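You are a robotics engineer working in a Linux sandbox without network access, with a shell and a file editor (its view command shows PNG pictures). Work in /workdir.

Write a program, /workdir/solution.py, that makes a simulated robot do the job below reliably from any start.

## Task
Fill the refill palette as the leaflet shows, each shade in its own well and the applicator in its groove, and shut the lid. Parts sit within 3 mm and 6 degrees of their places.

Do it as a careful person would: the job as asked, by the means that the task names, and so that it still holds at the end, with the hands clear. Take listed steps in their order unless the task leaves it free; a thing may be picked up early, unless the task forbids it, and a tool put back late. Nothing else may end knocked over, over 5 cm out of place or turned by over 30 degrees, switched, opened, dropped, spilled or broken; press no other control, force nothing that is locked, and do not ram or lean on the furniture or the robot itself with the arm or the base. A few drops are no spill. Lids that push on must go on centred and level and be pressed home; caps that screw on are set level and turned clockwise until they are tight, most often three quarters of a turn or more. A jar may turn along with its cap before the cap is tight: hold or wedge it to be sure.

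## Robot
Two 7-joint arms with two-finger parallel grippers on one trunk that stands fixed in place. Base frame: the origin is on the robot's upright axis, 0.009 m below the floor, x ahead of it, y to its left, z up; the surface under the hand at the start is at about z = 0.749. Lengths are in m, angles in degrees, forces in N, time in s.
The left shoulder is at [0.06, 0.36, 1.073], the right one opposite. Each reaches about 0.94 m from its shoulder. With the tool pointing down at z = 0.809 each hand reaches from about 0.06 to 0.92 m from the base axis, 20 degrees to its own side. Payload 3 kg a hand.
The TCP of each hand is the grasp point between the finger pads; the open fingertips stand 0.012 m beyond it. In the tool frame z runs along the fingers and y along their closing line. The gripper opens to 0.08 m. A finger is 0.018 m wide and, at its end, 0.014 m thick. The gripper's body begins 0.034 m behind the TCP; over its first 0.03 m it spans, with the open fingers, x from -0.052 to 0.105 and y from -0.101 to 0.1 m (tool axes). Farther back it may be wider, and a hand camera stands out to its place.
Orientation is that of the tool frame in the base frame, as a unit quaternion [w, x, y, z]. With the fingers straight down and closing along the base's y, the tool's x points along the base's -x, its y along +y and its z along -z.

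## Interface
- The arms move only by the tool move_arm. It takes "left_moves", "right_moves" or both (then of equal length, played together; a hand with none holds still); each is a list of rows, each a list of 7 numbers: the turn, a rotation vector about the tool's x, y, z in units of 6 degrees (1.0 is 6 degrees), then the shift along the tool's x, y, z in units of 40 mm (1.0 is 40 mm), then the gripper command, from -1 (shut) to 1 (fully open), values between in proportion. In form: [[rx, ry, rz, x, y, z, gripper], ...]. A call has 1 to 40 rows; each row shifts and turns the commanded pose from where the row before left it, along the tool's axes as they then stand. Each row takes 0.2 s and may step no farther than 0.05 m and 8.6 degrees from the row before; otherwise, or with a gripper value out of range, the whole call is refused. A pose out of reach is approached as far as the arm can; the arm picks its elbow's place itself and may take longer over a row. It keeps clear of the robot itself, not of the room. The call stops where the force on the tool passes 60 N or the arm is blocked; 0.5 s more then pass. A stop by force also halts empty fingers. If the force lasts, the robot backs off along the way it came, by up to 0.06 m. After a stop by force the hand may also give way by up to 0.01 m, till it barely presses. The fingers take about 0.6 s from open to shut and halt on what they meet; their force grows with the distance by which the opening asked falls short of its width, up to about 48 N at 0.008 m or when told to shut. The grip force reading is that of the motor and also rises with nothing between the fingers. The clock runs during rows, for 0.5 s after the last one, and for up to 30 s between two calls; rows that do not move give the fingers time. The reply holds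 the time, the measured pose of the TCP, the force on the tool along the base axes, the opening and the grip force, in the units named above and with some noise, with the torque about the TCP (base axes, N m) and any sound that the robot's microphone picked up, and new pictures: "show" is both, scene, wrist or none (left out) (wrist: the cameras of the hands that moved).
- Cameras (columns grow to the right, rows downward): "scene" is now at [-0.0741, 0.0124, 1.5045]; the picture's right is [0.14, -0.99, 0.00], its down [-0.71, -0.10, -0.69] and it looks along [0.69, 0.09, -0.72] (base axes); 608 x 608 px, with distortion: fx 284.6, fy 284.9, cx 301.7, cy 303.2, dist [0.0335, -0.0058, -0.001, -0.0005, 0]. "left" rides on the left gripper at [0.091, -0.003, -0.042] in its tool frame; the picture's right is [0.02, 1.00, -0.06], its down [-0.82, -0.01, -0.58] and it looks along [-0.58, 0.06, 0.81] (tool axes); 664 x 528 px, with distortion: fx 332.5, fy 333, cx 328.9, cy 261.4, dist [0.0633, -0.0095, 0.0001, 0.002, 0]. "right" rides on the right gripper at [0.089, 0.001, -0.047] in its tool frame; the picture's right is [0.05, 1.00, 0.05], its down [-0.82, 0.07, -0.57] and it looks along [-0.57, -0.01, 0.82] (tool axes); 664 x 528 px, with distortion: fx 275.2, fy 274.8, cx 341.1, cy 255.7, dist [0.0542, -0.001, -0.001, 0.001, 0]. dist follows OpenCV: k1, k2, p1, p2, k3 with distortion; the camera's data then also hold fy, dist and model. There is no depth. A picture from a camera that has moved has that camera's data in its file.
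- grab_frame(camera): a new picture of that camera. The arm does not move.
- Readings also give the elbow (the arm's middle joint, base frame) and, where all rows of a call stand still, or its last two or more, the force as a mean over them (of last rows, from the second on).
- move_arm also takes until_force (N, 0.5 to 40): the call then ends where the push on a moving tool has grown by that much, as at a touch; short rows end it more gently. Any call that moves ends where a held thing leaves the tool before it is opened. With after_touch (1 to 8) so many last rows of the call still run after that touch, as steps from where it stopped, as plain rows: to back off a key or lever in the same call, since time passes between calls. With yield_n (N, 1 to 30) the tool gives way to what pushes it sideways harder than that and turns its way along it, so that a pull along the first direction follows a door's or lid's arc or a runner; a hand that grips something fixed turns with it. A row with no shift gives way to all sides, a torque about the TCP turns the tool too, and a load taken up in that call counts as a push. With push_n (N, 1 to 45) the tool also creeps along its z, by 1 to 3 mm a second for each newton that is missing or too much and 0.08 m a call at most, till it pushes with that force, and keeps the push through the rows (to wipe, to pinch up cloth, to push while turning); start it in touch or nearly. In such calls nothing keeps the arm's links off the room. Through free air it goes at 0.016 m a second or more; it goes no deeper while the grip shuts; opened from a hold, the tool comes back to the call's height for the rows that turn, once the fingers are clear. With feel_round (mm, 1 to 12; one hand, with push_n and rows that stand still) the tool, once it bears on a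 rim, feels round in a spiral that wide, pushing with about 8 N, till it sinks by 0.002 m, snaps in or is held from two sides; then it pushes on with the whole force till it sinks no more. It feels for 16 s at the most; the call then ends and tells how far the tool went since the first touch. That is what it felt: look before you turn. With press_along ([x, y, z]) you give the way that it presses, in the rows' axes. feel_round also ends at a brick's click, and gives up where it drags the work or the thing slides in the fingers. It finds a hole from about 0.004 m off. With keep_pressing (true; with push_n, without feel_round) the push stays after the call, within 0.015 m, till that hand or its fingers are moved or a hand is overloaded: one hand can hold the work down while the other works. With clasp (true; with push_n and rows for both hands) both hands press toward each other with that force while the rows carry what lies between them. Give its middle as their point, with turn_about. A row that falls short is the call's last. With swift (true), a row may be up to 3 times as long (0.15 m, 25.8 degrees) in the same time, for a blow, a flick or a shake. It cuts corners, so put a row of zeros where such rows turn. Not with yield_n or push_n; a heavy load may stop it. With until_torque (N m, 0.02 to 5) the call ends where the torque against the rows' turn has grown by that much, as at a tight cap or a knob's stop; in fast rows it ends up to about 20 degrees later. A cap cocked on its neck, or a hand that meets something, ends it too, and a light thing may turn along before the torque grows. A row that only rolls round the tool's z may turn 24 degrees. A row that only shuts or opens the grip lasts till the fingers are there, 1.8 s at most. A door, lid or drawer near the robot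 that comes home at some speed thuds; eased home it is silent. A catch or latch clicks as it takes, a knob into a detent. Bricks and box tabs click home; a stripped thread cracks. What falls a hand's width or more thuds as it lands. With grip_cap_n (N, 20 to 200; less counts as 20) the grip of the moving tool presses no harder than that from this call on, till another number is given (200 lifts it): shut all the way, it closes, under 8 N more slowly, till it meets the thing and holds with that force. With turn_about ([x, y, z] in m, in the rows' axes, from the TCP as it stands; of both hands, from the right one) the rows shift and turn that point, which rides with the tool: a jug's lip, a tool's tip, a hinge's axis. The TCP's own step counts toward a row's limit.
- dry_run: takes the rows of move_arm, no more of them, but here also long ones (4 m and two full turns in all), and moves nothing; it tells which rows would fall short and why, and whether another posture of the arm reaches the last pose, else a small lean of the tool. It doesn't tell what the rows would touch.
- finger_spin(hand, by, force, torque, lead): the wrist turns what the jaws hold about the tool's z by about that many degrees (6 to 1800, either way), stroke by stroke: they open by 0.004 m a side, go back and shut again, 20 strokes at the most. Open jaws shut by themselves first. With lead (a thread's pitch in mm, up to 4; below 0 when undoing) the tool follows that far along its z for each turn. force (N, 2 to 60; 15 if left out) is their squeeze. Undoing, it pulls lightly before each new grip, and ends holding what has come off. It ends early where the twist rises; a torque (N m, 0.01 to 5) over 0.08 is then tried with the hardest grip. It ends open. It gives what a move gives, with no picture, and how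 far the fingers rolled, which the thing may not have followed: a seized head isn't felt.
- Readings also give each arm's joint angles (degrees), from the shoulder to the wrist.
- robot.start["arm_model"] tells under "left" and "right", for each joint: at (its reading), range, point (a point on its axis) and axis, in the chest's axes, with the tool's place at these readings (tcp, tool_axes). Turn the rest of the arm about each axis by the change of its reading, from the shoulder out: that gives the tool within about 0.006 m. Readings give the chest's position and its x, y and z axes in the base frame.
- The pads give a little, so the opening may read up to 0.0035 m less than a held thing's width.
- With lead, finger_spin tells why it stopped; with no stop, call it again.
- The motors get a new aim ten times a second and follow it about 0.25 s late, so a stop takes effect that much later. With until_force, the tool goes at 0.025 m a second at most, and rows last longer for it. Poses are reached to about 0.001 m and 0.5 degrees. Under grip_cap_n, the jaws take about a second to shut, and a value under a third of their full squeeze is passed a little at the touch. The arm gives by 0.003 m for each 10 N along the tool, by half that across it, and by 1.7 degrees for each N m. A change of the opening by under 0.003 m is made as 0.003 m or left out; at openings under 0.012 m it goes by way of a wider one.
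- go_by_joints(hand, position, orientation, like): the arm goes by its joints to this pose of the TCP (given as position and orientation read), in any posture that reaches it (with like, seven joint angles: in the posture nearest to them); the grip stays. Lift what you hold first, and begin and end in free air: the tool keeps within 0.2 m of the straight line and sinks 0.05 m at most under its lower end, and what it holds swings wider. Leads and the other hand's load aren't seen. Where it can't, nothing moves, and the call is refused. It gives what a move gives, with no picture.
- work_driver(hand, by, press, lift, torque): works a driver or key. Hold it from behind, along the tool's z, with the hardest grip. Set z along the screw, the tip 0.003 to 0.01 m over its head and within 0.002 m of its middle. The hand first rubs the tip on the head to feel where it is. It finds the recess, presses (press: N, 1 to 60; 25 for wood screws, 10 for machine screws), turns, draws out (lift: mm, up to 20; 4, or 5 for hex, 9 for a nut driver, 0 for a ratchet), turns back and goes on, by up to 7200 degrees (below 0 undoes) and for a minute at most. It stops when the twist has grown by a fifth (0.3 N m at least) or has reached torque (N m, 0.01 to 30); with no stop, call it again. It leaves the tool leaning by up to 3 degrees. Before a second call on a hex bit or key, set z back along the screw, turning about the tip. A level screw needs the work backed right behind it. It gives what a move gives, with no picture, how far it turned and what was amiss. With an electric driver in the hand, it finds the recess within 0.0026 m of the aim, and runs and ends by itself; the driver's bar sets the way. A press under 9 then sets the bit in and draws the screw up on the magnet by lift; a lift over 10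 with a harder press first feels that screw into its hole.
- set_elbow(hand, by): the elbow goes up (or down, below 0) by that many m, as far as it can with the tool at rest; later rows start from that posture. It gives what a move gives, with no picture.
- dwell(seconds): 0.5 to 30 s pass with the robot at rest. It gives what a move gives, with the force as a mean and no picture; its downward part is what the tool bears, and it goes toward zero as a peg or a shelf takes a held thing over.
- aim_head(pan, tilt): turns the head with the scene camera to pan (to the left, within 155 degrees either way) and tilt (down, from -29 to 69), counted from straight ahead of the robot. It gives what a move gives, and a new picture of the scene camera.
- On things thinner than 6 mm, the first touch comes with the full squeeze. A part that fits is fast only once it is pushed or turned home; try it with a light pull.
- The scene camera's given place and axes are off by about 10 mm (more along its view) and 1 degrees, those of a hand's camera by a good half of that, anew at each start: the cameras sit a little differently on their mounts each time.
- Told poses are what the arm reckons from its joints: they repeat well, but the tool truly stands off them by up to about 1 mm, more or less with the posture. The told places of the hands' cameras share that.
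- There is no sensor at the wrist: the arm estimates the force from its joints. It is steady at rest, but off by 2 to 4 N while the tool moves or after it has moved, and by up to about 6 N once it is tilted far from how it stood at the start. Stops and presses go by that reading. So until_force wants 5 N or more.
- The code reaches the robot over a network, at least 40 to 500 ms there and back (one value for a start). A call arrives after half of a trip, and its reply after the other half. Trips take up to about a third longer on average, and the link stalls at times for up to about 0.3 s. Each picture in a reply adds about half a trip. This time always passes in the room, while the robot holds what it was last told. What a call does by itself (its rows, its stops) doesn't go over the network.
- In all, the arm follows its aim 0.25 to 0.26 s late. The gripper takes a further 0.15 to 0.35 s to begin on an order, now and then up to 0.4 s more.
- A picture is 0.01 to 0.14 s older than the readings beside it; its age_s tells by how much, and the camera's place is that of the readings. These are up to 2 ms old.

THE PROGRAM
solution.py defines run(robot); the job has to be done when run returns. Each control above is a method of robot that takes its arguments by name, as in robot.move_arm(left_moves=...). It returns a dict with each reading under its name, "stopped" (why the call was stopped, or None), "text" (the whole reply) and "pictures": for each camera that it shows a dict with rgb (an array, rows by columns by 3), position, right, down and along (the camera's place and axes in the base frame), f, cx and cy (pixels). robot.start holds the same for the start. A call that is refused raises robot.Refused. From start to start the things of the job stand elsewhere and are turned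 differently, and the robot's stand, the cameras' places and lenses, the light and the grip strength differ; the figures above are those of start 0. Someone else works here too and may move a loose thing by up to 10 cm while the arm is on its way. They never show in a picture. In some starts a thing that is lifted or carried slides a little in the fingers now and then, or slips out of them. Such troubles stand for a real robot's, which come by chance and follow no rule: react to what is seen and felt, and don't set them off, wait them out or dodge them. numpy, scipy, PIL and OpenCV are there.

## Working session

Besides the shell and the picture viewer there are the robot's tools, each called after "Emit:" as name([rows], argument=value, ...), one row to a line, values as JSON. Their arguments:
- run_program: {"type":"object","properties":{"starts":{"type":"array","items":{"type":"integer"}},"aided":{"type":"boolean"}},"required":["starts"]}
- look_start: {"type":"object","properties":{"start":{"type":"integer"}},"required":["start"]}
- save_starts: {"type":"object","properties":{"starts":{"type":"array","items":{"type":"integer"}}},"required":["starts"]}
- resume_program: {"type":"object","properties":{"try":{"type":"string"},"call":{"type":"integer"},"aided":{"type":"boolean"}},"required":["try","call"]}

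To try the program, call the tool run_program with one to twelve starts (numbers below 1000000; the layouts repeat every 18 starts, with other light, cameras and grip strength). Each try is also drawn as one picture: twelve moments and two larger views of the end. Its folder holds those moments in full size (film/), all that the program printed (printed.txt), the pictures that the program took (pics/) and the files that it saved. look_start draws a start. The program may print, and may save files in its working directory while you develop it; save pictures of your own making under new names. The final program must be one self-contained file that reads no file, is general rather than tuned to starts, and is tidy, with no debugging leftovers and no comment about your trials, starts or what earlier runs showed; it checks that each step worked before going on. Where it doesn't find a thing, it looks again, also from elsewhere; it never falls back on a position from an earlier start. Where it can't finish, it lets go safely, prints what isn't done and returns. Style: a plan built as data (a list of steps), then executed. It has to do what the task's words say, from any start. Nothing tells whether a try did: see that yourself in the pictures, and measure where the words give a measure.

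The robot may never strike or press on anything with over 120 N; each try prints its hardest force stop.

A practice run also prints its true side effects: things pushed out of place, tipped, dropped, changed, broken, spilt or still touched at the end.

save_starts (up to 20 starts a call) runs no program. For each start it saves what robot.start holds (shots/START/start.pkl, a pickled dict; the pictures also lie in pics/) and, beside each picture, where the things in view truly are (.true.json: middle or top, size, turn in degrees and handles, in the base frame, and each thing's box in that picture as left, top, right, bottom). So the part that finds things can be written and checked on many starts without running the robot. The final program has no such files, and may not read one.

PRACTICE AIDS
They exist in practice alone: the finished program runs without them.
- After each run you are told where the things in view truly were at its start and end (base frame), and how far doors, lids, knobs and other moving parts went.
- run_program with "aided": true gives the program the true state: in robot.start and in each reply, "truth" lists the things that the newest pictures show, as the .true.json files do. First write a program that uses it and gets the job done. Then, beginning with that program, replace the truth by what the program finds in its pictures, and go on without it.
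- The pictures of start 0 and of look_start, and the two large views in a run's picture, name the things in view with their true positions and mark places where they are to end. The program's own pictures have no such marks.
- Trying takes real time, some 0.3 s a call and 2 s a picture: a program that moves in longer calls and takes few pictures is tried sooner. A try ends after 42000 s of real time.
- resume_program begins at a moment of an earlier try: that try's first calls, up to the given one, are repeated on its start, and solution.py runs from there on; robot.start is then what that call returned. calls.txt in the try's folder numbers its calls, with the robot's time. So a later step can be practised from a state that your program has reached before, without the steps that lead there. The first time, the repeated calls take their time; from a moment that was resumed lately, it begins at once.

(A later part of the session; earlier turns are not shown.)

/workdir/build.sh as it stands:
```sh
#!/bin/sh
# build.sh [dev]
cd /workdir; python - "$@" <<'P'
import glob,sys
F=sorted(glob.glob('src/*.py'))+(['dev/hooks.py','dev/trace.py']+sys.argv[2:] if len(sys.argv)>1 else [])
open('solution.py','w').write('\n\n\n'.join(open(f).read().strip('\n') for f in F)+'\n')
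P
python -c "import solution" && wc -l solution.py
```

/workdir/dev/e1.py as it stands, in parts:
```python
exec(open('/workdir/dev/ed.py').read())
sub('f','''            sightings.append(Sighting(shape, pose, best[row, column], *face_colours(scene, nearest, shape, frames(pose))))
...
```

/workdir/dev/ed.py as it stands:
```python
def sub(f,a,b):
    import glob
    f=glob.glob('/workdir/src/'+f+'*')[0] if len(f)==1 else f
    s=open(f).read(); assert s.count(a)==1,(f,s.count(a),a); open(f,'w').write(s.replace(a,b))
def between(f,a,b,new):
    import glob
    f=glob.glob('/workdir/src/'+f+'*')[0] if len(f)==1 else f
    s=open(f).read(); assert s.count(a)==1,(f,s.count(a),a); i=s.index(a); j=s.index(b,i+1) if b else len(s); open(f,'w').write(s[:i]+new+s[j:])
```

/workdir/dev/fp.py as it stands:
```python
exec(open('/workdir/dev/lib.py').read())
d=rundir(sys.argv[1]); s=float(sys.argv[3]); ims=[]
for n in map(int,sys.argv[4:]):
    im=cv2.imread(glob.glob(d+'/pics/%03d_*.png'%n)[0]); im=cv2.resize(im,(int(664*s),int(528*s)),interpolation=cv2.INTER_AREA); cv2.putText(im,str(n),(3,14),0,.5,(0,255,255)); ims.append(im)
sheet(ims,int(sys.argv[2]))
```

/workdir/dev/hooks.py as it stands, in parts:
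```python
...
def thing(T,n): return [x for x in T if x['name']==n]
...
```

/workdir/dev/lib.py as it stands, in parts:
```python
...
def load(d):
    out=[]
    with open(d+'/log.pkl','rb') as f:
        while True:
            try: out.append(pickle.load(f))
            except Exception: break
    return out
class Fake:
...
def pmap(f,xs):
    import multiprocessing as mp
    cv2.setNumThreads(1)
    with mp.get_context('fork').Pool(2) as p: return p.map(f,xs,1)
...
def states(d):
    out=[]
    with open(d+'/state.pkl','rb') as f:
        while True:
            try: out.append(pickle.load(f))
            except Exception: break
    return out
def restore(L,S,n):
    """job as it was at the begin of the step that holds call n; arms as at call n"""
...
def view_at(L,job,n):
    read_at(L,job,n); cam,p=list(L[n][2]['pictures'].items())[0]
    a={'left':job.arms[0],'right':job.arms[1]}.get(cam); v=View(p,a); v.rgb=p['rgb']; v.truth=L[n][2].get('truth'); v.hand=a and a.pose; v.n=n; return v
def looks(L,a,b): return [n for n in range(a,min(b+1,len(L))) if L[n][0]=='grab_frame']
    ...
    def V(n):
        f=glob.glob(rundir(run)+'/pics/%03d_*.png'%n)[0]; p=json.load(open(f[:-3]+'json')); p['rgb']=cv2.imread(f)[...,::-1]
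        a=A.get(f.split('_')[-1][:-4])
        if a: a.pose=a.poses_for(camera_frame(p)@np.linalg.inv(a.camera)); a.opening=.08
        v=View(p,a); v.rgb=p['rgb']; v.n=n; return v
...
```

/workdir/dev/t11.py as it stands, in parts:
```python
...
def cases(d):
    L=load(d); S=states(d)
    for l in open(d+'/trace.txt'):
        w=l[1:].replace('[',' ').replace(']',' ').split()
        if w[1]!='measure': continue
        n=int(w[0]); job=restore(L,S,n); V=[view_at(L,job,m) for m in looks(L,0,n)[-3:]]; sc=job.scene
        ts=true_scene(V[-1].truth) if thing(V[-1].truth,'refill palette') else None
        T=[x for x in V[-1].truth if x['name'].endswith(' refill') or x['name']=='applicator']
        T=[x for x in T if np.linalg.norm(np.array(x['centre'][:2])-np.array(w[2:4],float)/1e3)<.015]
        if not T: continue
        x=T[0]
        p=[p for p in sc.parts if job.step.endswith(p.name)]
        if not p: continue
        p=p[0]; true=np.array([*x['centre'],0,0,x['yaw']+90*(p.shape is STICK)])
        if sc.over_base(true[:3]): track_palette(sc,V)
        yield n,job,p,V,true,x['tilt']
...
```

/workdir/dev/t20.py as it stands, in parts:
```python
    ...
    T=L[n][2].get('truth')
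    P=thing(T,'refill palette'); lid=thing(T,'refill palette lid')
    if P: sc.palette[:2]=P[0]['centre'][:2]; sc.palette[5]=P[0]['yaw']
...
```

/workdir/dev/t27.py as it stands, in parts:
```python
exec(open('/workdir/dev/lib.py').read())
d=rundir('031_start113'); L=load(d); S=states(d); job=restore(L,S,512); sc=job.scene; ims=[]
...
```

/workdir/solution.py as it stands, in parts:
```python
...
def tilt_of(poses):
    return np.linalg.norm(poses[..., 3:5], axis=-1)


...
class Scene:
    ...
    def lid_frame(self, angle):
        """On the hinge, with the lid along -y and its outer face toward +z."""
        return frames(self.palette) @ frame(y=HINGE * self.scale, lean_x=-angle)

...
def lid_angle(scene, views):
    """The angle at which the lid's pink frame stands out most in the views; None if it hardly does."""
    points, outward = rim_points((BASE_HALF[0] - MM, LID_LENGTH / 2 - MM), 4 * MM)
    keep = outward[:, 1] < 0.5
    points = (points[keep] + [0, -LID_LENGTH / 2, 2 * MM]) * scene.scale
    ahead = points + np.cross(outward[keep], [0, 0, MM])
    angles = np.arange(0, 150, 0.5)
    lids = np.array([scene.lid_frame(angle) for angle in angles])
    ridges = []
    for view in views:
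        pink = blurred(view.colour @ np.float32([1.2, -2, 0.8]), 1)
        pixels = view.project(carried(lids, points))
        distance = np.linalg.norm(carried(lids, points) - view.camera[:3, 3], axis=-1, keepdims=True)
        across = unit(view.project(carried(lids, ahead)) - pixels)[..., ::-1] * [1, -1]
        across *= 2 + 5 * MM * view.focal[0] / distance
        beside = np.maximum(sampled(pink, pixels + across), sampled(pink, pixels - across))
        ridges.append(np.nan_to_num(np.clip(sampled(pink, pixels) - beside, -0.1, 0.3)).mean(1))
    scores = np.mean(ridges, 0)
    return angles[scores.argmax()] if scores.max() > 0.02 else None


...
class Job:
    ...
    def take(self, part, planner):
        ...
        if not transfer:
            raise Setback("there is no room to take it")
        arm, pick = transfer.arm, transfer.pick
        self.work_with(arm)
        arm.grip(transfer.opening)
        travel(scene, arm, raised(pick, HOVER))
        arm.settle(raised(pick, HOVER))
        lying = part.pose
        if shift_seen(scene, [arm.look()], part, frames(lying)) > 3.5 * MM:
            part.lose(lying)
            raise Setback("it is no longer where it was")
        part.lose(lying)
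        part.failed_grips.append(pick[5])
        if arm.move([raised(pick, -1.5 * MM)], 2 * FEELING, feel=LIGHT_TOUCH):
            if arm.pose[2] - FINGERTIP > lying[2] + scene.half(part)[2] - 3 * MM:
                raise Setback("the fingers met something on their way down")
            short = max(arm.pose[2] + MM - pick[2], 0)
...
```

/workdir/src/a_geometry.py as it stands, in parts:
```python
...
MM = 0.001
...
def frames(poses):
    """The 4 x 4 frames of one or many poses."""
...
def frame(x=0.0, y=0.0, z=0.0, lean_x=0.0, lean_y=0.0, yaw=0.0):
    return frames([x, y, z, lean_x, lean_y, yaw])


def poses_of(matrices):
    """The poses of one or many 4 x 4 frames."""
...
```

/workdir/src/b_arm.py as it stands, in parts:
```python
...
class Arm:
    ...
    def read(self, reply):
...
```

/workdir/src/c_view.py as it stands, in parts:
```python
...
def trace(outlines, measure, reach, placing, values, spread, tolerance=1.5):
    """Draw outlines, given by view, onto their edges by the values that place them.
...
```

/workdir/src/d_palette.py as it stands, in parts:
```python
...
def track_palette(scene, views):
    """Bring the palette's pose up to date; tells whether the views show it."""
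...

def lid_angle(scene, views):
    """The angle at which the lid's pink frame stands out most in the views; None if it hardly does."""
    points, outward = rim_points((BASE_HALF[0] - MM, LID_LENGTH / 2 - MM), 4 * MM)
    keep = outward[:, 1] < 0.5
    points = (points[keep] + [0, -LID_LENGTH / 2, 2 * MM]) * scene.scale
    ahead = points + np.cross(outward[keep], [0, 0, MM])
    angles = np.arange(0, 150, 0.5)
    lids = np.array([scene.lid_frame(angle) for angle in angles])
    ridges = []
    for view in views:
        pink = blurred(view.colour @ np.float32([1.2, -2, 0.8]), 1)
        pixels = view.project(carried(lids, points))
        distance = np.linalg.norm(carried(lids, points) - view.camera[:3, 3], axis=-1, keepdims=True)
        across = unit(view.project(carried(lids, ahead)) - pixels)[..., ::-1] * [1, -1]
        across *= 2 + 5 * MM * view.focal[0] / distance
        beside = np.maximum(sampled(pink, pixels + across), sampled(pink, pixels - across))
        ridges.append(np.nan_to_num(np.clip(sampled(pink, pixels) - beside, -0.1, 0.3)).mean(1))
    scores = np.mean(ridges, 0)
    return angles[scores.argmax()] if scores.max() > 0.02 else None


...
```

View /workdir/dev/a.png

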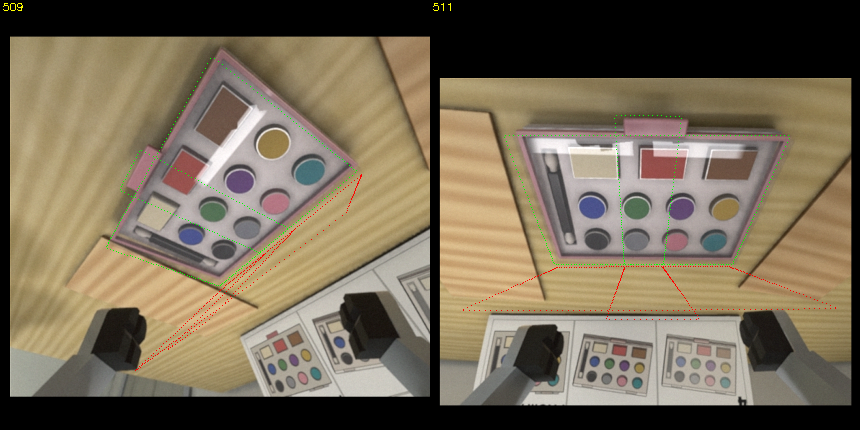

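```bash
cd /workdir && cat > dev/t28.py <<'E'
exec(open('/workdir/dev/lib.py').read())
src=open('/workdir/src/d_palette.py').read(); src=src[src.index('def lid_angle'):]; src=src[:src.index('    return angles[')]+'    return angles,scores\n'
exec(src.replace('def lid_angle','def lid_scores'))
def one(d):
    L=load(d); S=states(d); out=[]
    for l in open(d+'/trace.txt'):
        w=l[1:].split()
        if w[1]!='lid' or L[int(w[0])][3].startswith('calib'): continue
        n=int(w[0]); job=restore(L,S,n); sc=job.scene; V=[view_at(L,job,i) for i in looks(L,n-8,n)[-2:]]
        T=thing(V[-1].truth,'refill palette lid')
        t=T[0]['now'] if T else 3
        P=thing(V[-1].truth,'refill palette')[0]
        if t>20: sc.palette[:2]=P['centre'][:2]
        track_palette(sc,V); r=[]
        for offs in [(0,0)],[(0,0),(-3,0),(3,0)]:
            s=np.max([lid_scores(replace(sc,palette=poses_of(frames(sc.palette)@frame(x*MM,y*MM))),V)[1] for x,y in offs],0); A=np.arange(0,150,.5)
            r.append((A[s.argmax()]-t,s[abs(A-t)<5].max(),s[abs(A-t)>10].max()))
        out.append((d[-3:],n,t,np.array(r)))
    return out
R=sum(pmap(one,sum([sorted(glob.glob('runs/'+a+'*')) for a in sys.argv[1:]],[])),[])
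for r in R:
    if r[2]<20 or r[3][0,1]<3*r[3][0,2] or abs(r[3][1,0])>2: print(*r[:3],r[3].round(3).tolist())
print(len(R),np.abs([r[3][:,0] for r in R if r[2]>20]).mean(0))
E
python dev/t28.py 025 029 031
```

```text
102 295 102.7 [[1.3, 0.153, 0.104], [1.3, 0.153, 0.104]]
102 490 139.9 [[-0.4, 0.146, 0.062], [-0.4, 0.146, 0.062]]
102 658 9.0 [[2.0, 0.184, 0.071], [2.0, 0.184, 0.071]]
108 355 135.7 [[0.8, 0.116, 0.051], [0.8, 0.116, 0.058]]
108 471 105.5 [[0.5, 0.137, 0.047], [0.5, 0.137, 0.056]]
108 605 8.5 [[1.5, 0.193, 0.034], [1.5, 0.193, 0.034]]
109 479 8.9 [[2.1, 0.193, 0.038], [2.1, 0.193, 0.039]]
109 85 101.3 [[1.7, 0.074, 0.038], [1.7, 0.074, 0.038]]
109 98 89.4 [[2.1, 0.067, 0.038], [2.1, 0.067, 0.038]]
109 117 89.4 [[1.1, 0.09, 0.032], [1.1, 0.09, 0.036]]
109 581 8.6 [[1.9, 0.193, 0.029], [1.9, 0.193, 0.029]]
110 486 9.5 [[1.0, 0.217, 0.001], [1.0, 0.217, 0.027]]
111 598 115.7 [[1.3, 0.18, 0.063], [1.3, 0.18, 0.063]]
111 649 9.7 [[0.8, 0.217, 0.022], [0.8, 0.217, 0.029]]
112 517 8.6 [[2.9, 0.071, 0.004], [1.4, 0.212, 0.01]]
113 511 2.6 [[1.9, 0.12, 0.026], [1.9, 0.12, 0.035]]
113 516 2.6 [[1.4, 0.14, 0.025], [1.4, 0.14, 0.029]]
114 454 101.5 [[2.0, 0.138, 0.07], [2.0, 0.138, 0.07]]
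114 482 8.7 [[1.3, 0.182, 0.023], [1.3, 0.182, 0.03]]
115 472 9.5 [[1.5, 0.197, 0.042], [1.5, 0.197, 0.046]]
116 427 140.0 [[0.5, 0.071, 0.032], [0.5, 0.071, 0.036]]
116 479 2.6 [[1.4, 0.116, 0.016], [1.4, 0.116, 0.016]]
117 490 10.3 [[1.7, 0.229, 0.049], [1.7, 0.229, 0.058]]
120 305 101.5 [[1.5, 0.04, 0.035], [1.5, 0.04, 0.035]]
120 365 117.0 [[2.0, 0.054, 0.025], [2.0, 0.054, 0.026]]
120 492 92.4 [[-0.4, 0.056, 0.032], [-0.4, 0.056, 0.032]]
120 564 92.5 [[1.0, 0.069, 0.048], [1.0, 0.069, 0.048]]
120 568 92.5 [[-1.0, 0.067, 0.05], [-1.0, 0.067, 0.05]]
120 594 8.4 [[1.1, 0.179, 0.014], [1.1, 0.179, 0.036]]
124 538 9.8 [[1.7, 0.177, 0.054], [1.7, 0.177, 0.054]]
99 [0.6536 0.65  ]
```

```bash
cd /workdir && python - <<'E'
exec(open('dev/ed.py').read())
sub('d','''    """The angle at which the lid's pink frame stands out most in the views; None if it hardly does."""''','''    """The angle at which the lid's pink frame stands out most, in doubt the expected one; None if it hardly does."""''')
sub('d','''    lids = np.array([scene.lid_frame(angle) for angle in angles])
''','''    lids = np.array([[scene.lid_frame(angle) @ frame(x=side * MM) for angle in angles] for side in (-3, 0, 3)])
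''')
sub('d','''-0.1, 0.3)).mean(1))
    scores = np.mean(ridges, 0)
''','''-0.1, 0.3)).mean(-1))
    scores = np.mean(ridges, 0).max(0)
    if scene.lid is not None:
        scores[np.abs(angles - scene.lid) < 10] *= 1.5
''')
sub('g','''frames(lying)) > 3.5 * MM:''','''frames(lying)) > (3.5 + tilt_of(pick) / 15) * MM:''')
E
./build.sh && awk 'length>120' solution.py | wc -l; python -m pyflakes solution.py 2>&1 | head; grep -n "open(\|pickle\|truth" solution.py | head; sed -n 1,12p solution.py
```

```text
1903 solution.py
0
python3.13: No module named pyflakes
"""Fill the refill palette as its leaflet shows and shut the lid.

The hand cameras find the palette, are calibrated on it, read the leaflet and find the
parts. From that a plan is built as a list of steps. Every step checks its outcome; after
a failed step the robot looks again and plans the rest anew.

Lengths are in metres and angles in degrees. A pose is (x, y, z, lean about x, lean about
y, yaw). A hand's frame sits at the TCP with z up the hand, y along the closing line and
x away from the camera. Sizes of things are nominal; their common scale is measured.
"""
from collections import Counter
from dataclasses import dataclass, field, replace
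```

Emit:
run_program(starts=[126,127,136,137,138,139,140,141,142,143])

```text
start 126: the program ran to its end; ended at 1284 s after 702 calls; force stops 0; side effects: none; picture: runs/032_start126/film.png
truly, at the start (base frame, m): refill palette middle [0.674, 0.0, 0.755], turned 6.0 degrees; eyeshadow refill middle [0.588, -0.184, 0.762], turned 170.0 degrees; eyeshadow refill middle [0.561, 0.355, 0.755], turned 33.0 degrees; eyeshadow refill middle [0.516, -0.183, 0.755], turned -45.0 degrees; eyeshadow refill middle [0.71, 0.136, 0.762], turned 112.0 degrees; eyeshadow refill middle [0.739, -0.205, 0.762], turned 10.0 degrees; eyeshadow refill middle [0.621, 0.27, 0.762], turned -91.0 degrees; eyeshadow refill middle [0.68, 0.22, 0.762], turned 112.0 degrees; eyeshadow refill middle [0.651, -0.256, 0.762], turned 102.0 degrees; bronzer refill middle [0.801, 0.277, 0.755], turned 18.0 degrees; blush refill middle [0.666, -0.188, 0.762], turned -101.0 degrees; highlighter refill middle [0.586, 0.177, 0.762], turned -53.0 degrees; applicator middle [0.741, -0.291, 0.761], turned 72.0 degrees; refill palette lid middle [0.659, 0.132, 0.8], turned to 140.0 degrees (shut 0.0, open 140.0); shade board middle [0.653, 0.214, 0.752], turned -109.0 degrees; shade board middle [0.646, -0.233, 0.752], turned -101.0 degrees
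truly, at the end (base frame, m): refill palette middle [0.671, -0.005, 0.755], turned 2.0 degrees; eyeshadow refill middle [0.597, 0.035, 0.761], turned 171.0 degrees; eyeshadow refill middle [0.639, 0.036, 0.761], turned 19.0 degrees; eyeshadow refill middle [0.682, 0.038, 0.761], turned -45.0 degrees; eyeshadow refill middle [0.724, 0.039, 0.761], turned 101.0 degrees; eyeshadow refill middle [0.598, -0.007, 0.761], turned 13.0 degrees; eyeshadow refill middle [0.641, -0.006, 0.761], turned -85.0 degrees; eyeshadow refill middle [0.683, -0.004, 0.761], turned -141.0 degrees; eyeshadow refill middle [0.725, -0.003, 0.761], turned 110.0 degrees; bronzer refill middle [0.606, -0.05, 0.761], turned 2.0 degrees; blush refill middle [0.663, -0.048, 0.761], turned -178.0 degrees; highlighter refill middle [0.719, -0.046, 0.761], turned 2.0 degrees; applicator middle [0.755, -0.001, 0.76], turned 2.0 degrees
truly, parts that move: refill palette lid turns from 0 (shut) to 140 (open) degrees: 140 at the start, -0 to 140 on the way, -0 at the end
calibrate hand left: the palette is no longer where it was
seat eyeshadow 4: there is no room to take it
seat oblong refill 3: oblong refill 3 does not lie flat in its seat
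seat oblong refill 3: there is no room to take it
The palette is filled and its lid is shut.

start 127: the program ran to its end; ended at 824 s after 502 calls; force stops 0; side effects: none; picture: runs/032_start127/film.png
truly, at the start (base frame, m): refill palette middle [0.629, 0.086, 0.747], turned -86.0 degrees; eyeshadow refill middle [0.711, 0.332, 0.754], turned -42.0 degrees; eyeshadow refill middle [0.656, -0.144, 0.754], turned 77.0 degrees; eyeshadow refill middle [0.726, -0.14, 0.754], turned 114.0 degrees; eyeshadow refill middle [0.587, 0.296, 0.754], turned -21.0 degrees; eyeshadow refill middle [0.641, 0.356, 0.754], turned -77.0 degrees; eyeshadow refill middle [0.541, -0.161, 0.754], turned -180.0 degrees; eyeshadow refill middle [0.6, 0.386, 0.754], turned 163.0 degrees; eyeshadow refill middle [0.585, -0.199, 0.747], turned 137.0 degrees; bronzer refill middle [0.789, 0.26, 0.754], turned -71.0 degrees; blush refill middle [0.623, 0.271, 0.754], turned -98.0 degrees; highlighter refill middle [0.671, -0.054, 0.754], turned 1.0 degrees; applicator middle [0.708, -0.193, 0.753], turned 26.0 degrees; shade board middle [0.684, 0.308, 0.744], turned -111.0 degrees; shade board middle [0.626, -0.117, 0.744], turned -96.0 degrees; refill palette lid middle [0.762, 0.094, 0.792], turned to 140.0 degrees (shut 0.0, open 140.0)
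truly, at the end (base frame, m): refill palette middle [0.629, 0.086, 0.747], turned -86.0 degrees; eyeshadow refill middle [0.666, 0.162, 0.753], turned -39.0 degrees; eyeshadow refill middle [0.669, 0.119, 0.753], turned 67.0 degrees; eyeshadow refill middle [0.672, 0.077, 0.753], turned 118.0 degrees; eyeshadow refill middle [0.675, 0.034, 0.753], turned -21.0 degrees; eyeshadow refill middle [0.624, 0.158, 0.753], turned -73.0 degrees; eyeshadow refill middle [0.627, 0.116, 0.753], turned -175.0 degrees; eyeshadow refill middle [0.63, 0.074, 0.753], turned 153.0 degrees; eyeshadow refill middle [0.632, 0.031, 0.753], turned 140.0 degrees; bronzer refill middle [0.582, 0.149, 0.753], turned -86.0 degrees; blush refill middle [0.586, 0.092, 0.753], turned -86.0 degrees; highlighter refill middle [0.589, 0.035, 0.753], turned 94.0 degrees; applicator middle [0.635, 0.001, 0.752], turned 94.0 degrees
truly, parts that move: refill palette lid turns from 0 (shut) to 140 (open) degrees: 140 at the start, -0 to 140 on the way, -0 at the end
The palette is filled and its lid is shut.

start 136: the program ran to its end; ended at 946 s after 524 calls; force stops 0; side effects: none; picture: runs/032_start136/film.png
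truly, at the start (base frame, m): refill palette middle [0.644, -0.031, 0.754], turned -70.0 degrees; eyeshadow refill middle [0.572, -0.232, 0.757], turned 5.0 degrees; eyeshadow refill middle [0.564, 0.18, 0.76], turned -89.0 degrees; eyeshadow refill middle [0.687, 0.146, 0.76], turned -168.0 degrees; eyeshadow refill middle [0.651, 0.256, 0.76], turned 160.0 degrees; eyeshadow refill middle [0.642, -0.278, 0.76], turned 123.0 degrees; eyeshadow refill middle [0.638, -0.21, 0.76], turned 42.0 degrees; eyeshadow refill middle [0.775, -0.26, 0.76], turned -162.0 degrees; eyeshadow refill middle [0.74, 0.148, 0.76], turned 161.0 degrees; highlighter refill middle [0.789, -0.137, 0.754], turned 176.0 degrees; blush refill middle [0.559, 0.105, 0.754], turned -137.0 degrees; bronzer refill middle [0.604, 0.275, 0.76], turned -168.0 degrees; applicator middle [0.76, -0.3, 0.759], turned -159.0 degrees; shade board middle [0.669, 0.211, 0.751], turned -106.0 degrees; refill palette lid middle [0.763, 0.012, 0.797], turned to 140.0 degrees (shut 0.0, open 140.0); shade board middle [0.706, -0.247, 0.751], turned -83.0 degrees
truly, at the end (base frame, m): refill palette middle [0.577, -0.032, 0.754], turned -76.0 degrees; eyeshadow refill middle [0.598, 0.045, 0.76], turned 107.0 degrees; eyeshadow refill middle [0.608, 0.006, 0.76], turned -94.0 degrees; eyeshadow refill middle [0.618, -0.034, 0.76], turned -133.0 degrees; eyeshadow refill middle [0.628, -0.073, 0.76], turned 155.0 degrees; eyeshadow refill middle [0.56, 0.035, 0.76], turned 126.0 degrees; eyeshadow refill middle [0.57, -0.004, 0.76], turned 46.0 degrees; eyeshadow refill middle [0.58, -0.043, 0.76], turned -132.0 degrees; eyeshadow refill middle [0.59, -0.083, 0.76], turned 154.0 degrees; highlighter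 refill middle [0.521, 0.019, 0.76], turned 104.0 degrees; blush refill middle [0.535, -0.034, 0.76], turned -76.0 degrees; bronzer refill middle [0.548, -0.086, 0.76], turned 104.0 degrees; applicator middle [0.596, -0.111, 0.759], turned 104.0 degrees
truly, parts that move: refill palette lid turns from 0 (shut) to 140 (open) degrees: 140 at the start, -0 to 140 on the way, -0 at the end
calibrate hand left: the palette is no longer where it was
The palette is filled and its lid is shut.

start 137: the program ran to its end; ended at 1123 s after 542 calls; force stops 0; side effects: none; picture: runs/032_start137/film.png
truly, at the start (base frame, m): refill palette middle [0.593, 0.057, 0.744], turned -93.0 degrees; eyeshadow refill middle [0.649, 0.253, 0.75], turned 24.0 degrees; eyeshadow refill middle [0.509, 0.324, 0.75], turned -127.0 degrees; eyeshadow refill middle [0.702, 0.318, 0.75], turned 48.0 degrees; eyeshadow refill middle [0.511, -0.189, 0.75], turned -86.0 degrees; eyeshadow refill middle [0.756, -0.072, 0.744], turned 24.0 degrees; eyeshadow refill middle [0.613, -0.173, 0.75], turned -49.0 degrees; eyeshadow refill middle [0.669, 0.207, 0.75], turned -102.0 degrees; eyeshadow refill middle [0.523, -0.132, 0.75], turned -121.0 degrees; bronzer refill middle [0.578, 0.211, 0.75], turned 36.0 degrees; blush refill middle [0.681, -0.13, 0.75], turned 131.0 degrees; highlighter refill middle [0.651, 0.303, 0.75], turned -22.0 degrees; applicator middle [0.691, -0.227, 0.749], turned 143.0 degrees; shade board middle [0.614, 0.265, 0.74], turned -85.0 degrees; shade board middle [0.635, -0.172, 0.74], turned -91.0 degrees; refill palette lid middle [0.733, 0.05, 0.791], turned to 140.0 degrees (shut 0.0, open 140.0)
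truly, at the end (base frame, m): refill palette middle [0.593, 0.056, 0.744], turned -94.0 degrees; eyeshadow refill middle [0.643, 0.13, 0.75], turned 50.0 degrees; eyeshadow refill middle [0.64, 0.085, 0.75], turned -129.0 degrees; eyeshadow refill middle [0.637, 0.04, 0.75], turned 45.0 degrees; eyeshadow refill middle [0.634, -0.005, 0.75], turned -89.0 degrees; eyeshadow refill middle [0.597, 0.133, 0.75], turned 21.0 degrees; eyeshadow refill middle [0.595, 0.088, 0.75], turned -37.0 degrees; eyeshadow refill middle [0.593, 0.043, 0.75], turned -105.0 degrees; eyeshadow refill middle [0.59, -0.002, 0.75], turned -121.0 degrees; bronzer refill middle [0.552, 0.128, 0.75], turned 86.0 degrees; blush refill middle [0.548, 0.069, 0.75], turned 87.0 degrees; highlighter refill middle [0.545, 0.009, 0.75], turned 86.0 degrees; applicator middle [0.586, -0.034, 0.749], turned 87.0 degrees
truly, parts that move: refill palette lid turns from 0 (shut) to 140 (open) degrees: 140 at the start, -0 to 140 on the way, -0 at the end
swing lid 10: the lid did not follow the hand
The palette is filled and its lid is shut.

start 138: the program ran to its end; ended at 1133 s after 630 calls; force stops 0; side effects: none; picture: runs/032_start138/film.png
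truly, at the start (base frame, m): refill palette middle [0.652, -0.038, 0.739], turned -92.0 degrees; eyeshadow refill middle [0.706, -0.176, 0.744], turned 103.0 degrees; eyeshadow refill middle [0.551, 0.227, 0.739], turned 143.0 degrees; eyeshadow refill middle [0.669, 0.262, 0.744], turned -126.0 degrees; eyeshadow refill middle [0.878, -0.113, 0.739], turned -13.0 degrees; eyeshadow refill middle [0.869, -0.195, 0.744], turned -146.0 degrees; eyeshadow refill middle [0.817, 0.182, 0.744], turned -8.0 degrees; eyeshadow refill middle [0.643, 0.117, 0.739], turned -47.0 degrees; eyeshadow refill middle [0.83, -0.251, 0.744], turned -44.0 degrees; bronzer refill middle [0.803, 0.252, 0.744], turned -58.0 degrees; blush refill middle [0.769, -0.166, 0.744], turned -136.0 degrees; highlighter refill middle [0.71, 0.196, 0.744], turned -6.0 degrees; applicator middle [0.766, -0.249, 0.744], turned -159.0 degrees; shade board middle [0.711, 0.207, 0.735], turned -91.0 degrees; refill palette lid middle [0.784, -0.043, 0.783], turned to 140.0 degrees (shut 0.0, open 140.0); shade board middle [0.775, -0.227, 0.735], turned -80.0 degrees
truly, at the end (base frame, m): refill palette middle [0.628, -0.039, 0.739], turned -93.0 degrees; eyeshadow refill middle [0.675, 0.031, 0.745], turned 101.0 degrees; eyeshadow refill middle [0.672, -0.011, 0.745], turned 142.0 degrees; eyeshadow refill middle [0.67, -0.053, 0.745], turned -129.0 degrees; eyeshadow refill middle [0.668, -0.095, 0.745], turned -108.0 degrees; eyeshadow refill middle [0.633, 0.034, 0.745], turned -149.0 degrees; eyeshadow refill middle [0.631, -0.008, 0.745], turned -11.0 degrees; eyeshadow refill middle [0.628, -0.051, 0.745], turned -44.0 degrees; eyeshadow refill middle [0.626, -0.093, 0.745], turned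 -48.0 degrees; bronzer refill middle [0.589, 0.029, 0.745], turned -93.0 degrees; blush refill middle [0.586, -0.027, 0.745], turned 87.0 degrees; highlighter refill middle [0.583, -0.084, 0.745], turned 87.0 degrees; applicator middle [0.625, -0.124, 0.744], turned 87.0 degrees
truly, parts that move: refill palette lid turns from 0 (shut) to 140 (open) degrees: 140 at the start, -0 to 140 on the way, -0 at the end
seat applicator: applicator is no longer where it was
The palette is filled and its lid is shut.

start 139: the program ran to its end; ended at 1089 s after 555 calls; force stops 0; side effects: none; picture: runs/032_start139/film.png
truly, at the start (base frame, m): refill palette middle [0.669, 0.025, 0.742], turned -87.0 degrees; eyeshadow refill middle [0.573, -0.125, 0.742], turned 96.0 degrees; eyeshadow refill middle [0.612, 0.322, 0.742], turned 177.0 degrees; eyeshadow refill middle [0.814, 0.15, 0.742], turned -103.0 degrees; eyeshadow refill middle [0.79, 0.259, 0.747], turned -63.0 degrees; eyeshadow refill middle [0.749, 0.296, 0.747], turned -177.0 degrees; eyeshadow refill middle [0.836, -0.165, 0.747], turned -43.0 degrees; eyeshadow refill middle [0.708, -0.114, 0.747], turned 82.0 degrees; eyeshadow refill middle [0.803, -0.1, 0.747], turned -105.0 degrees; highlighter refill middle [0.645, -0.125, 0.747], turned 47.0 degrees; blush refill middle [0.621, 0.185, 0.747], turned 44.0 degrees; bronzer refill middle [0.69, 0.254, 0.747], turned -48.0 degrees; applicator middle [0.616, -0.216, 0.747], turned 136.0 degrees; shade board middle [0.712, 0.247, 0.739], turned -84.0 degrees; refill palette lid middle [0.796, 0.031, 0.785], turned to 140.0 degrees (shut 0.0, open 140.0); shade board middle [0.726, -0.16, 0.739], turned -89.0 degrees
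truly, at the end (base frame, m): refill palette middle [0.593, 0.048, 0.742], turned -96.0 degrees; eyeshadow refill middle [0.641, 0.113, 0.747], turned 89.0 degrees; eyeshadow refill middle [0.637, 0.073, 0.747], turned 170.0 degrees; eyeshadow refill middle [0.633, 0.032, 0.747], turned -79.0 degrees; eyeshadow refill middle [0.628, -0.009, 0.747], turned -65.0 degrees; eyeshadow refill middle [0.6, 0.117, 0.747], turned 178.0 degrees; eyeshadow refill middle [0.596, 0.077, 0.747], turned -35.0 degrees; eyeshadow refill middle [0.592, 0.036, 0.747], turned 90.0 degrees; eyeshadow refill middle [0.588, -0.004, 0.747], turned -60.0 degrees; highlighter refill middle [0.558, 0.115, 0.747], turned 84.0 degrees; blush refill middle [0.553, 0.061, 0.747], turned 84.0 degrees; bronzer refill middle [0.547, 0.006, 0.747], turned -96.0 degrees; applicator middle [0.585, -0.034, 0.747], turned 84.0 degrees
truly, parts that move: refill palette lid turns from 0 (shut) to 140 (open) degrees: 140 at the start, -0 to 140 on the way, -0 at the end
calibrate hand left: the palette is no longer where it was
The palette is filled and its lid is shut.

start 140: the program ran to its end; ended at 996 s after 576 calls; force stops 0; side effects: none; picture: runs/032_start140/film.png
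truly, at the start (base frame, m): refill palette middle [0.68, -0.085, 0.75], turned -67.0 degrees; eyeshadow refill middle [0.728, 0.219, 0.756], turned 105.0 degrees; eyeshadow refill middle [0.846, -0.191, 0.756], turned -114.0 degrees; eyeshadow refill middle [0.732, -0.281, 0.756], turned 81.0 degrees; eyeshadow refill middle [0.616, -0.214, 0.75], turned 146.0 degrees; eyeshadow refill middle [0.554, 0.119, 0.756], turned -7.0 degrees; eyeshadow refill middle [0.796, 0.116, 0.75], turned 7.0 degrees; eyeshadow refill middle [0.658, -0.285, 0.756], turned 50.0 degrees; eyeshadow refill middle [0.634, 0.062, 0.756], turned 119.0 degrees; bronzer refill middle [0.766, 0.25, 0.756], turned -96.0 degrees; blush refill middle [0.72, 0.11, 0.756], turned -156.0 degrees; highlighter refill middle [0.766, -0.231, 0.756], turned -154.0 degrees; applicator middle [0.825, -0.272, 0.755], turned 109.0 degrees; shade board middle [0.675, 0.146, 0.747], turned -59.0 degrees; refill palette lid middle [0.804, -0.031, 0.796], turned to 140.0 degrees (shut 0.0, open 140.0); shade board middle [0.75, -0.274, 0.747], turned -64.0 degrees
truly, at the end (base frame, m): refill palette middle [0.664, -0.081, 0.75], turned -67.0 degrees; eyeshadow refill middle [0.675, 0.005, 0.756], turned 100.0 degrees; eyeshadow refill middle [0.692, -0.035, 0.756], turned -95.0 degrees; eyeshadow refill middle [0.709, -0.076, 0.756], turned 88.0 degrees; eyeshadow refill middle [0.725, -0.116, 0.756], turned 138.0 degrees; eyeshadow refill middle [0.636, -0.012, 0.756], turned 1.0 degrees; eyeshadow refill middle [0.652, -0.052, 0.756], turned -31.0 degrees; eyeshadow refill middle [0.669, -0.092, 0.756], turned 40.0 degrees; eyeshadow refill middle [0.686, -0.132, 0.756], turned 112.0 degrees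; bronzer refill middle [0.597, -0.036, 0.756], turned -67.0 degrees; blush refill middle [0.62, -0.089, 0.756], turned 113.0 degrees; highlighter refill middle [0.642, -0.142, 0.756], turned 113.0 degrees; applicator middle [0.697, -0.161, 0.755], turned 113.0 degrees
truly, parts that move: refill palette lid turns from 0 (shut) to 140 (open) degrees: 140 at the start, -0 to 140 on the way, -0 at the end
calibrate hand left: the palette is no longer where it was
seat eyeshadow 6: stopped in row 7 (left hand): the held thing left the tool
The palette is filled and its lid is shut.

start 141: the program ran to its end; ended at 1123 s after 542 calls; force stops 0; side effects: none; picture: runs/032_start141/film.png
truly, at the start (base frame, m): refill palette middle [0.634, 0.142, 0.742], turned 82.0 degrees; eyeshadow refill middle [0.656, -0.122, 0.748], turned -11.0 degrees; eyeshadow refill middle [0.713, 0.518, 0.742], turned -143.0 degrees; eyeshadow refill middle [0.724, -0.125, 0.748], turned -5.0 degrees; eyeshadow refill middle [0.778, 0.309, 0.748], turned -21.0 degrees; eyeshadow refill middle [0.797, 0.241, 0.742], turned 144.0 degrees; eyeshadow refill middle [0.664, 0.011, 0.742], turned -27.0 degrees; eyeshadow refill middle [0.597, 0.015, 0.742], turned -47.0 degrees; eyeshadow refill middle [0.859, 0.227, 0.742], turned 160.0 degrees; highlighter refill middle [0.737, -0.038, 0.748], turned 166.0 degrees; blush refill middle [0.656, 0.29, 0.748], turned 95.0 degrees; bronzer refill middle [0.908, 0.383, 0.742], turned 170.0 degrees; applicator middle [0.767, -0.151, 0.747], turned 25.0 degrees; refill palette lid middle [0.508, 0.16, 0.785], turned to 140.0 degrees (shut 0.0, open 140.0); shade board middle [0.662, -0.086, 0.739], turned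 -101.0 degrees; shade board middle [0.74, 0.354, 0.739], turned -88.0 degrees
truly, at the end (base frame, m): refill palette middle [0.636, 0.144, 0.742], turned 83.0 degrees; eyeshadow refill middle [0.587, 0.08, 0.748], turned -8.0 degrees; eyeshadow refill middle [0.592, 0.12, 0.748], turned -146.0 degrees; eyeshadow refill middle [0.597, 0.16, 0.748], turned 108.0 degrees; eyeshadow refill middle [0.602, 0.201, 0.748], turned -29.0 degrees; eyeshadow refill middle [0.628, 0.075, 0.748], turned 134.0 degrees; eyeshadow refill middle [0.632, 0.115, 0.748], turned -19.0 degrees; eyeshadow refill middle [0.637, 0.156, 0.748], turned -39.0 degrees; eyeshadow refill middle [0.642, 0.196, 0.748], turned 138.0 degrees; highlighter refill middle [0.669, 0.077, 0.748], turned 83.0 degrees; blush refill middle [0.675, 0.13, 0.748], turned 83.0 degrees; bronzer refill middle [0.682, 0.184, 0.748], turned 83.0 degrees; applicator middle [0.646, 0.225, 0.747], turned 83.0 degrees
truly, parts that move: refill palette lid turns from 0 (shut) to 140 (open) degrees: 140 at the start, -0 to 140 on the way, -0 at the end
seat oblong refill 3: stopped in row 12 (left hand): the held thing left the tool
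seat oblong refill 3: stopped in row 6 (left hand): the held thing left the tool
The palette is filled and its lid is shut.

start 142: the program ran to its end; ended at 926 s after 517 calls; force stops 0; side effects: none; picture: runs/032_start142/film.png
truly, at the start (base frame, m): refill palette middle [0.605, -0.218, 0.746], turned -111.0 degrees; eyeshadow refill middle [0.674, -0.051, 0.752], turned -109.0 degrees; eyeshadow refill middle [0.71, -0.425, 0.752], turned -36.0 degrees; eyeshadow refill middle [0.575, -0.451, 0.752], turned 140.0 degrees; eyeshadow refill middle [0.498, -0.439, 0.752], turned 26.0 degrees; eyeshadow refill middle [0.73, -0.034, 0.752], turned -162.0 degrees; eyeshadow refill middle [0.637, 0.065, 0.752], turned -148.0 degrees; eyeshadow refill middle [0.611, -0.381, 0.752], turned 57.0 degrees; eyeshadow refill middle [0.792, 0.043, 0.752], turned 160.0 degrees; bronzer refill middle [0.732, 0.081, 0.752], turned 173.0 degrees; blush refill middle [0.839, -0.016, 0.752], turned 45.0 degrees; highlighter refill middle [0.676, -0.403, 0.752], turned 68.0 degrees; applicator middle [0.754, -0.475, 0.749], turned -118.0 degrees; shade board middle [0.73, 0.014, 0.743], turned -91.0 degrees; shade board middle [0.617, -0.418, 0.743], turned -94.0 degrees; refill palette lid middle [0.724, -0.264, 0.789], turned to 140.0 degrees (shut 0.0, open 140.0)
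truly, at the end (base frame, m): refill palette middle [0.601, -0.218, 0.746], turned -110.0 degrees; eyeshadow refill middle [0.663, -0.166, 0.752], turned -129.0 degrees; eyeshadow refill middle [0.649, -0.204, 0.752], turned -131.0 degrees; eyeshadow refill middle [0.635, -0.242, 0.752], turned 148.0 degrees; eyeshadow refill middle [0.621, -0.281, 0.752], turned 22.0 degrees; eyeshadow refill middle [0.625, -0.152, 0.752], turned -149.0 degrees; eyeshadow refill middle [0.611, -0.191, 0.752], turned -153.0 degrees; eyeshadow refill middle [0.597, -0.228, 0.752], turned 66.0 degrees; eyeshadow refill middle [0.583, -0.267, 0.752], turned 140.0 degrees; bronzer refill middle [0.584, -0.145, 0.752], turned -110.0 degrees; blush refill middle [0.565, -0.196, 0.752], turned 70.0 degrees; highlighter refill middle [0.547, -0.247, 0.752], turned 70.0 degrees; applicator middle [0.573, -0.295, 0.751], turned -110.0 degrees; shade board middle [0.617, -0.418, 0.743], turned -94.0 degrees
truly, parts that move: refill palette lid turns from 0 (shut) to 140 (open) degrees: 140 at the start, -0 to 140 on the way, -0 at the end
seat oblong refill 2: there is no room to take it
The palette is filled and its lid is shut.

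start 143: the program ran to its end; ended at 1172 s after 595 calls; force stops 0; side effects: none; picture: runs/032_start143/film.png
truly, at the start (base frame, m): refill palette middle [0.658, 0.127, 0.747], turned -93.0 degrees; eyeshadow refill middle [0.746, -0.141, 0.753], turned -64.0 degrees; eyeshadow refill middle [0.53, 0.435, 0.747], turned 71.0 degrees; eyeshadow refill middle [0.719, 0.403, 0.753], turned 138.0 degrees; eyeshadow refill middle [0.646, -0.167, 0.753], turned -145.0 degrees; eyeshadow refill middle [0.55, 0.314, 0.753], turned 127.0 degrees; eyeshadow refill middle [0.574, -0.024, 0.747], turned 104.0 degrees; eyeshadow refill middle [0.761, 0.337, 0.753], turned -84.0 degrees; eyeshadow refill middle [0.825, -0.088, 0.753], turned 69.0 degrees; highlighter refill middle [0.778, 0.288, 0.753], turned 112.0 degrees; blush refill middle [0.651, 0.275, 0.753], turned 44.0 degrees; bronzer refill middle [0.704, -0.054, 0.753], turned 170.0 degrees; applicator middle [0.807, -0.153, 0.752], turned -157.0 degrees; shade board middle [0.659, 0.335, 0.744], turned -84.0 degrees; shade board middle [0.713, -0.105, 0.744], turned -95.0 degrees; refill palette lid middle [0.792, 0.121, 0.793], turned to 140.0 degrees (shut 0.0, open 140.0)
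truly, at the end (base frame, m): refill palette middle [0.657, 0.126, 0.747], turned -92.0 degrees; eyeshadow refill middle [0.743, -0.146, 0.753], turned -63.0 degrees; eyeshadow refill middle [0.701, 0.156, 0.754], turned 67.0 degrees; eyeshadow refill middle [0.7, 0.113, 0.754], turned 134.0 degrees; eyeshadow refill middle [0.645, -0.168, 0.753], turned -144.0 degrees; eyeshadow refill middle [0.66, 0.2, 0.754], turned 125.0 degrees; eyeshadow refill middle [0.658, 0.157, 0.754], turned 103.0 degrees; eyeshadow refill middle [0.657, 0.114, 0.754], turned -91.0 degrees; eyeshadow refill middle [0.655, 0.071, 0.754], turned 75.0 degrees; highlighter refill middle [0.778, 0.288, 0.753], turned 112.0 degrees; blush refill middle [0.651, 0.275, 0.753], turned 44.0 degrees; bronzer refill middle [0.703, -0.055, 0.753], turned 171.0 degrees; applicator middle [0.806, -0.154, 0.752], turned -157.0 degrees
truly, parts that move: refill palette lid turns from 0 (shut) to 140 (open) degrees: 140 at the start, 140 to 140 on the way, 140 at the end
seat eyeshadow 1: the palette does not stay in its place
seat eyeshadow 1: the palette does not stay in its place
seat eyeshadow 1: the palette does not stay in its place
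seat eyeshadow 1: the palette does not stay in its place
seat eyeshadow 1: the palette does not stay in its place
seat eyeshadow 1: the palette does not stay in its place
seat eyeshadow 1: the palette does not stay in its place
seat eyeshadow 1: the palette does not stay in its place
Not done: the lid is not shut; not seated: eyeshadow 1, eyeshadow 4, oblong refill 1, oblong refill 2, oblong refill 3, applicator.
```

```bash
cd /workdir && cp solution.py data/solution_032.py
python - <<'E'
import glob,json,numpy as np
for f in sorted(glob.glob('/workdir/runs/032_start143/pics/*.json')):
    j=json.load(open(f)); p=np.array(j['position']); n=f.split('/')[-1][:5]
    if int(n[:3])<70 or 310<int(n[:3])<440: print(n,(p*100).round().astype(int).tolist(),end='; ')
E
sed -n '/^def palette_outline/,/^def track_palette/p' src/d_palette.py | grep -v '^$' | sed '/^def calibrate/,$d'
```

```text
000_l [44, 29, 107]; 000_r [40, -5, 108]; 000_s [-8, 2, 150]; 005_l [46, 13, 115]; 011_r [46, -13, 114]; 015_s [-7, 0, 151]; 019_l [54, 17, 101]; 022_l [69, 23, 101]; 024_l [57, 5, 101]; 027_l [55, 14, 92]; 029_l [77, 17, 93]; 034_l [55, 14, 86]; 038_l [55, 14, 86]; 045_r [56, 4, 100]; 048_r [65, 1, 100]; 050_r [56, 17, 100]; 053_r [56, 2, 88]; 055_r [75, 11, 93]; 063_l [65, 15, 114]; 066_l [77, 5, 100]; 068_l [81, -1, 100]; 312_r [61, 3, 94]; 314_r [55, 11, 94]; 316_r [63, 14, 78]; 318_r [61, 3, 94]; 320_r [55, 11, 94]; 329_r [60, -14, 97]; 331_r [63, -23, 97]; 333_r [78, -24, 85]; 335_r [70, -20, 87]; 338_r [82, -15, 87]; 343_r [69, -22, 80]; 350_r [63, 14, 78]; 352_r [70, 3, 94]; 355_r [60, 3, 94]; 357_r [63, 14, 78]; 359_r [70, 3, 94]; 361_r [60, 3, 94]; 363_r [63, 13, 78]; 365_r [70, 3, 94]; 367_r [60, 3, 94]; 376_r [60, -14, 97]; 378_r [63, -23, 97]; 380_r [65, -16, 85]; 382_r [70, -9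, 87]; 384_r [72, -21, 87]; 388_r [69, -22, 80]; 396_r [63, 14, 78]; 398_r [55, 10, 94]; 400_r [57, 20, 94]; 402_r [63, 14, 78]; 404_r [55, 10, 94]; 406_r [57, 20, 94]; 408_r [63, 14, 78]; 411_r [55, 10, 94]; 413_r [57, 20, 94]; 421_r [60, -14, 97]; 423_r [63, -23, 97]; 425_r [69, -23, 85]; 427_r [68, -14, 87]; 429_r [78, -20, 87]; 433_r [69, -22, 80]; def palette_outline(filled=()):
    """The edges of the palette's white top: its border and the rims of its empty wells."""
    pieces = [rim_points(BASE_HALF, 3 * MM)]
    for shape in ROUND, OBLONG, STICK:
        points, outward = rim_points(np.add(shape.half, WELL_MARGIN), 4 * MM, shape is ROUND)
        for seat in set(shape.seats) - set(filled):
            well = frame(*seat[:2], -0.5 * MM, yaw=seat[2])
            pieces.append((carried(well, points), -outward @ well[:3, :3].T))
    return tuple(np.vstack(column) for column in zip(*pieces))
def search_palette(view, outline, area, height, yaws, scales):
    """The pose and scale at which the outline best matches the view, seen from above."""
    step = 2 * MM
    reach = int(np.linalg.norm(BASE_HALF) * max(scales) / step) + 1
    grid = plane_grid(area[0] - reach * step, area[1] + reach * step, height, step)
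    light = blurred(sampled(view.light, view.project(grid)), 0.8)
    slope = np.nan_to_num(np.stack(np.gradient(light)[::-1], -1))
    field = cv2.GaussianBlur(slope / (np.linalg.norm(slope, axis=-1, keepdims=True) + 0.03), (0, 0), 0.8)
    options = []
    for yaw, scale in product(yaws, scales):
        turn = frame(yaw=yaw)
        cells = np.rint(carried(turn, outline[0] * scale)[:, :2] / step).astype(int) + reach
        template = np.zeros((2 * reach + 1, 2 * reach + 1, 2), np.float32)
        template[cells[:, 1], cells[:, 0]] = -carried(turn, outline[1])[:, :2]
        _, score, _, (column, row) = cv2.minMaxLoc(cv2.matchTemplate(field, template, cv2.TM_CCORR))
        options.append((score, np.array([*grid[row + reach, column + reach], 0, 0, yaw]), scale))
    return max(options, key=lambda option: option[0])[1:]
def trace_palette(view, outline, pose, scale):
    """The palette's edges in a view, from a rough pose; None if they aren't there."""
    _, share, (edges,) = trace({view: outline}, drop_in_light, 6 * MM, lambda trial: sized(frames(trial), scale),
                               pose, [0.01, 0.01, 0.01, 2, 2, 4])
    return edges if share > 0.55 else None
def find_palette(view):
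    """A first scene from a view of the table; None if it doesn't show the palette."""
    outline = palette_outline()
    height = TABLE_HEIGHT + 2 * BASE_HALF[2]
    pose, scale = search_palette(view, outline, WORK_AREA, height, range(0, 360, 4), (0.92, 0.97, 1.02, 1.08))
    return Scene(pose, scale) if trace_palette(view, outline, pose, scale) else None
def sight_palette(scene, view):
    """The palette's edges in a view and its rough pose, sought ever farther from where it was."""
    outline = palette_outline([part.seat for part in scene.parts if part.seated])
    for reach, turn in (0.02, 4), (0.14, 40):
        area = scene.palette[:2] - reach, scene.palette[:2] + reach
        pose, scale = search_palette(view, outline, area, scene.palette[2],
                                     scene.palette[5] + np.arange(-turn, turn + 1, 2),
                                     scene.scale * np.array([0.92, 0.96, 1, 1.04, 1.08]))
        edges = trace_palette(view, outline, pose, scale)
        if edges:
            return edges, pose
    return None, None
```

```bash
cd /workdir && python dev/fp.py 032_start143 3 .5 343 350 352; sed -n '/^def trace(/,$p' src/c_view.py | grep -v '^$'
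```

```text
def trace(outlines, measure, reach, placing, values, spread, tolerance=1.5):
    """Draw outlines, given by view, onto their edges by the values that place them.
    Gives the values, the share of the outlines in view that fits, and the edges.
    """
    def misses(trial):
        matrix = placing(trial)
        return np.concatenate([edges.misses(matrix) for edges in found])
    for narrowing in 1, 0.7, 0.45, 0.45:
        found = [view.find_edges(placing(values), outline, reach * narrowing, measure)
                 for view, outline in outlines.items()]
        values = adjusted(misses, values, np.array(spread))
    in_view = max(sum(edges.in_view for edges in found), *[len(points) / 3 for points, _ in outlines.values()])
    return values, (np.abs(misses(values)) < tolerance).sum() / in_view, found
def best_fit(fits):
    """Of several results of tracing, the one with the largest share."""
    return max(fits, key=lambda fit: fit[1])
```

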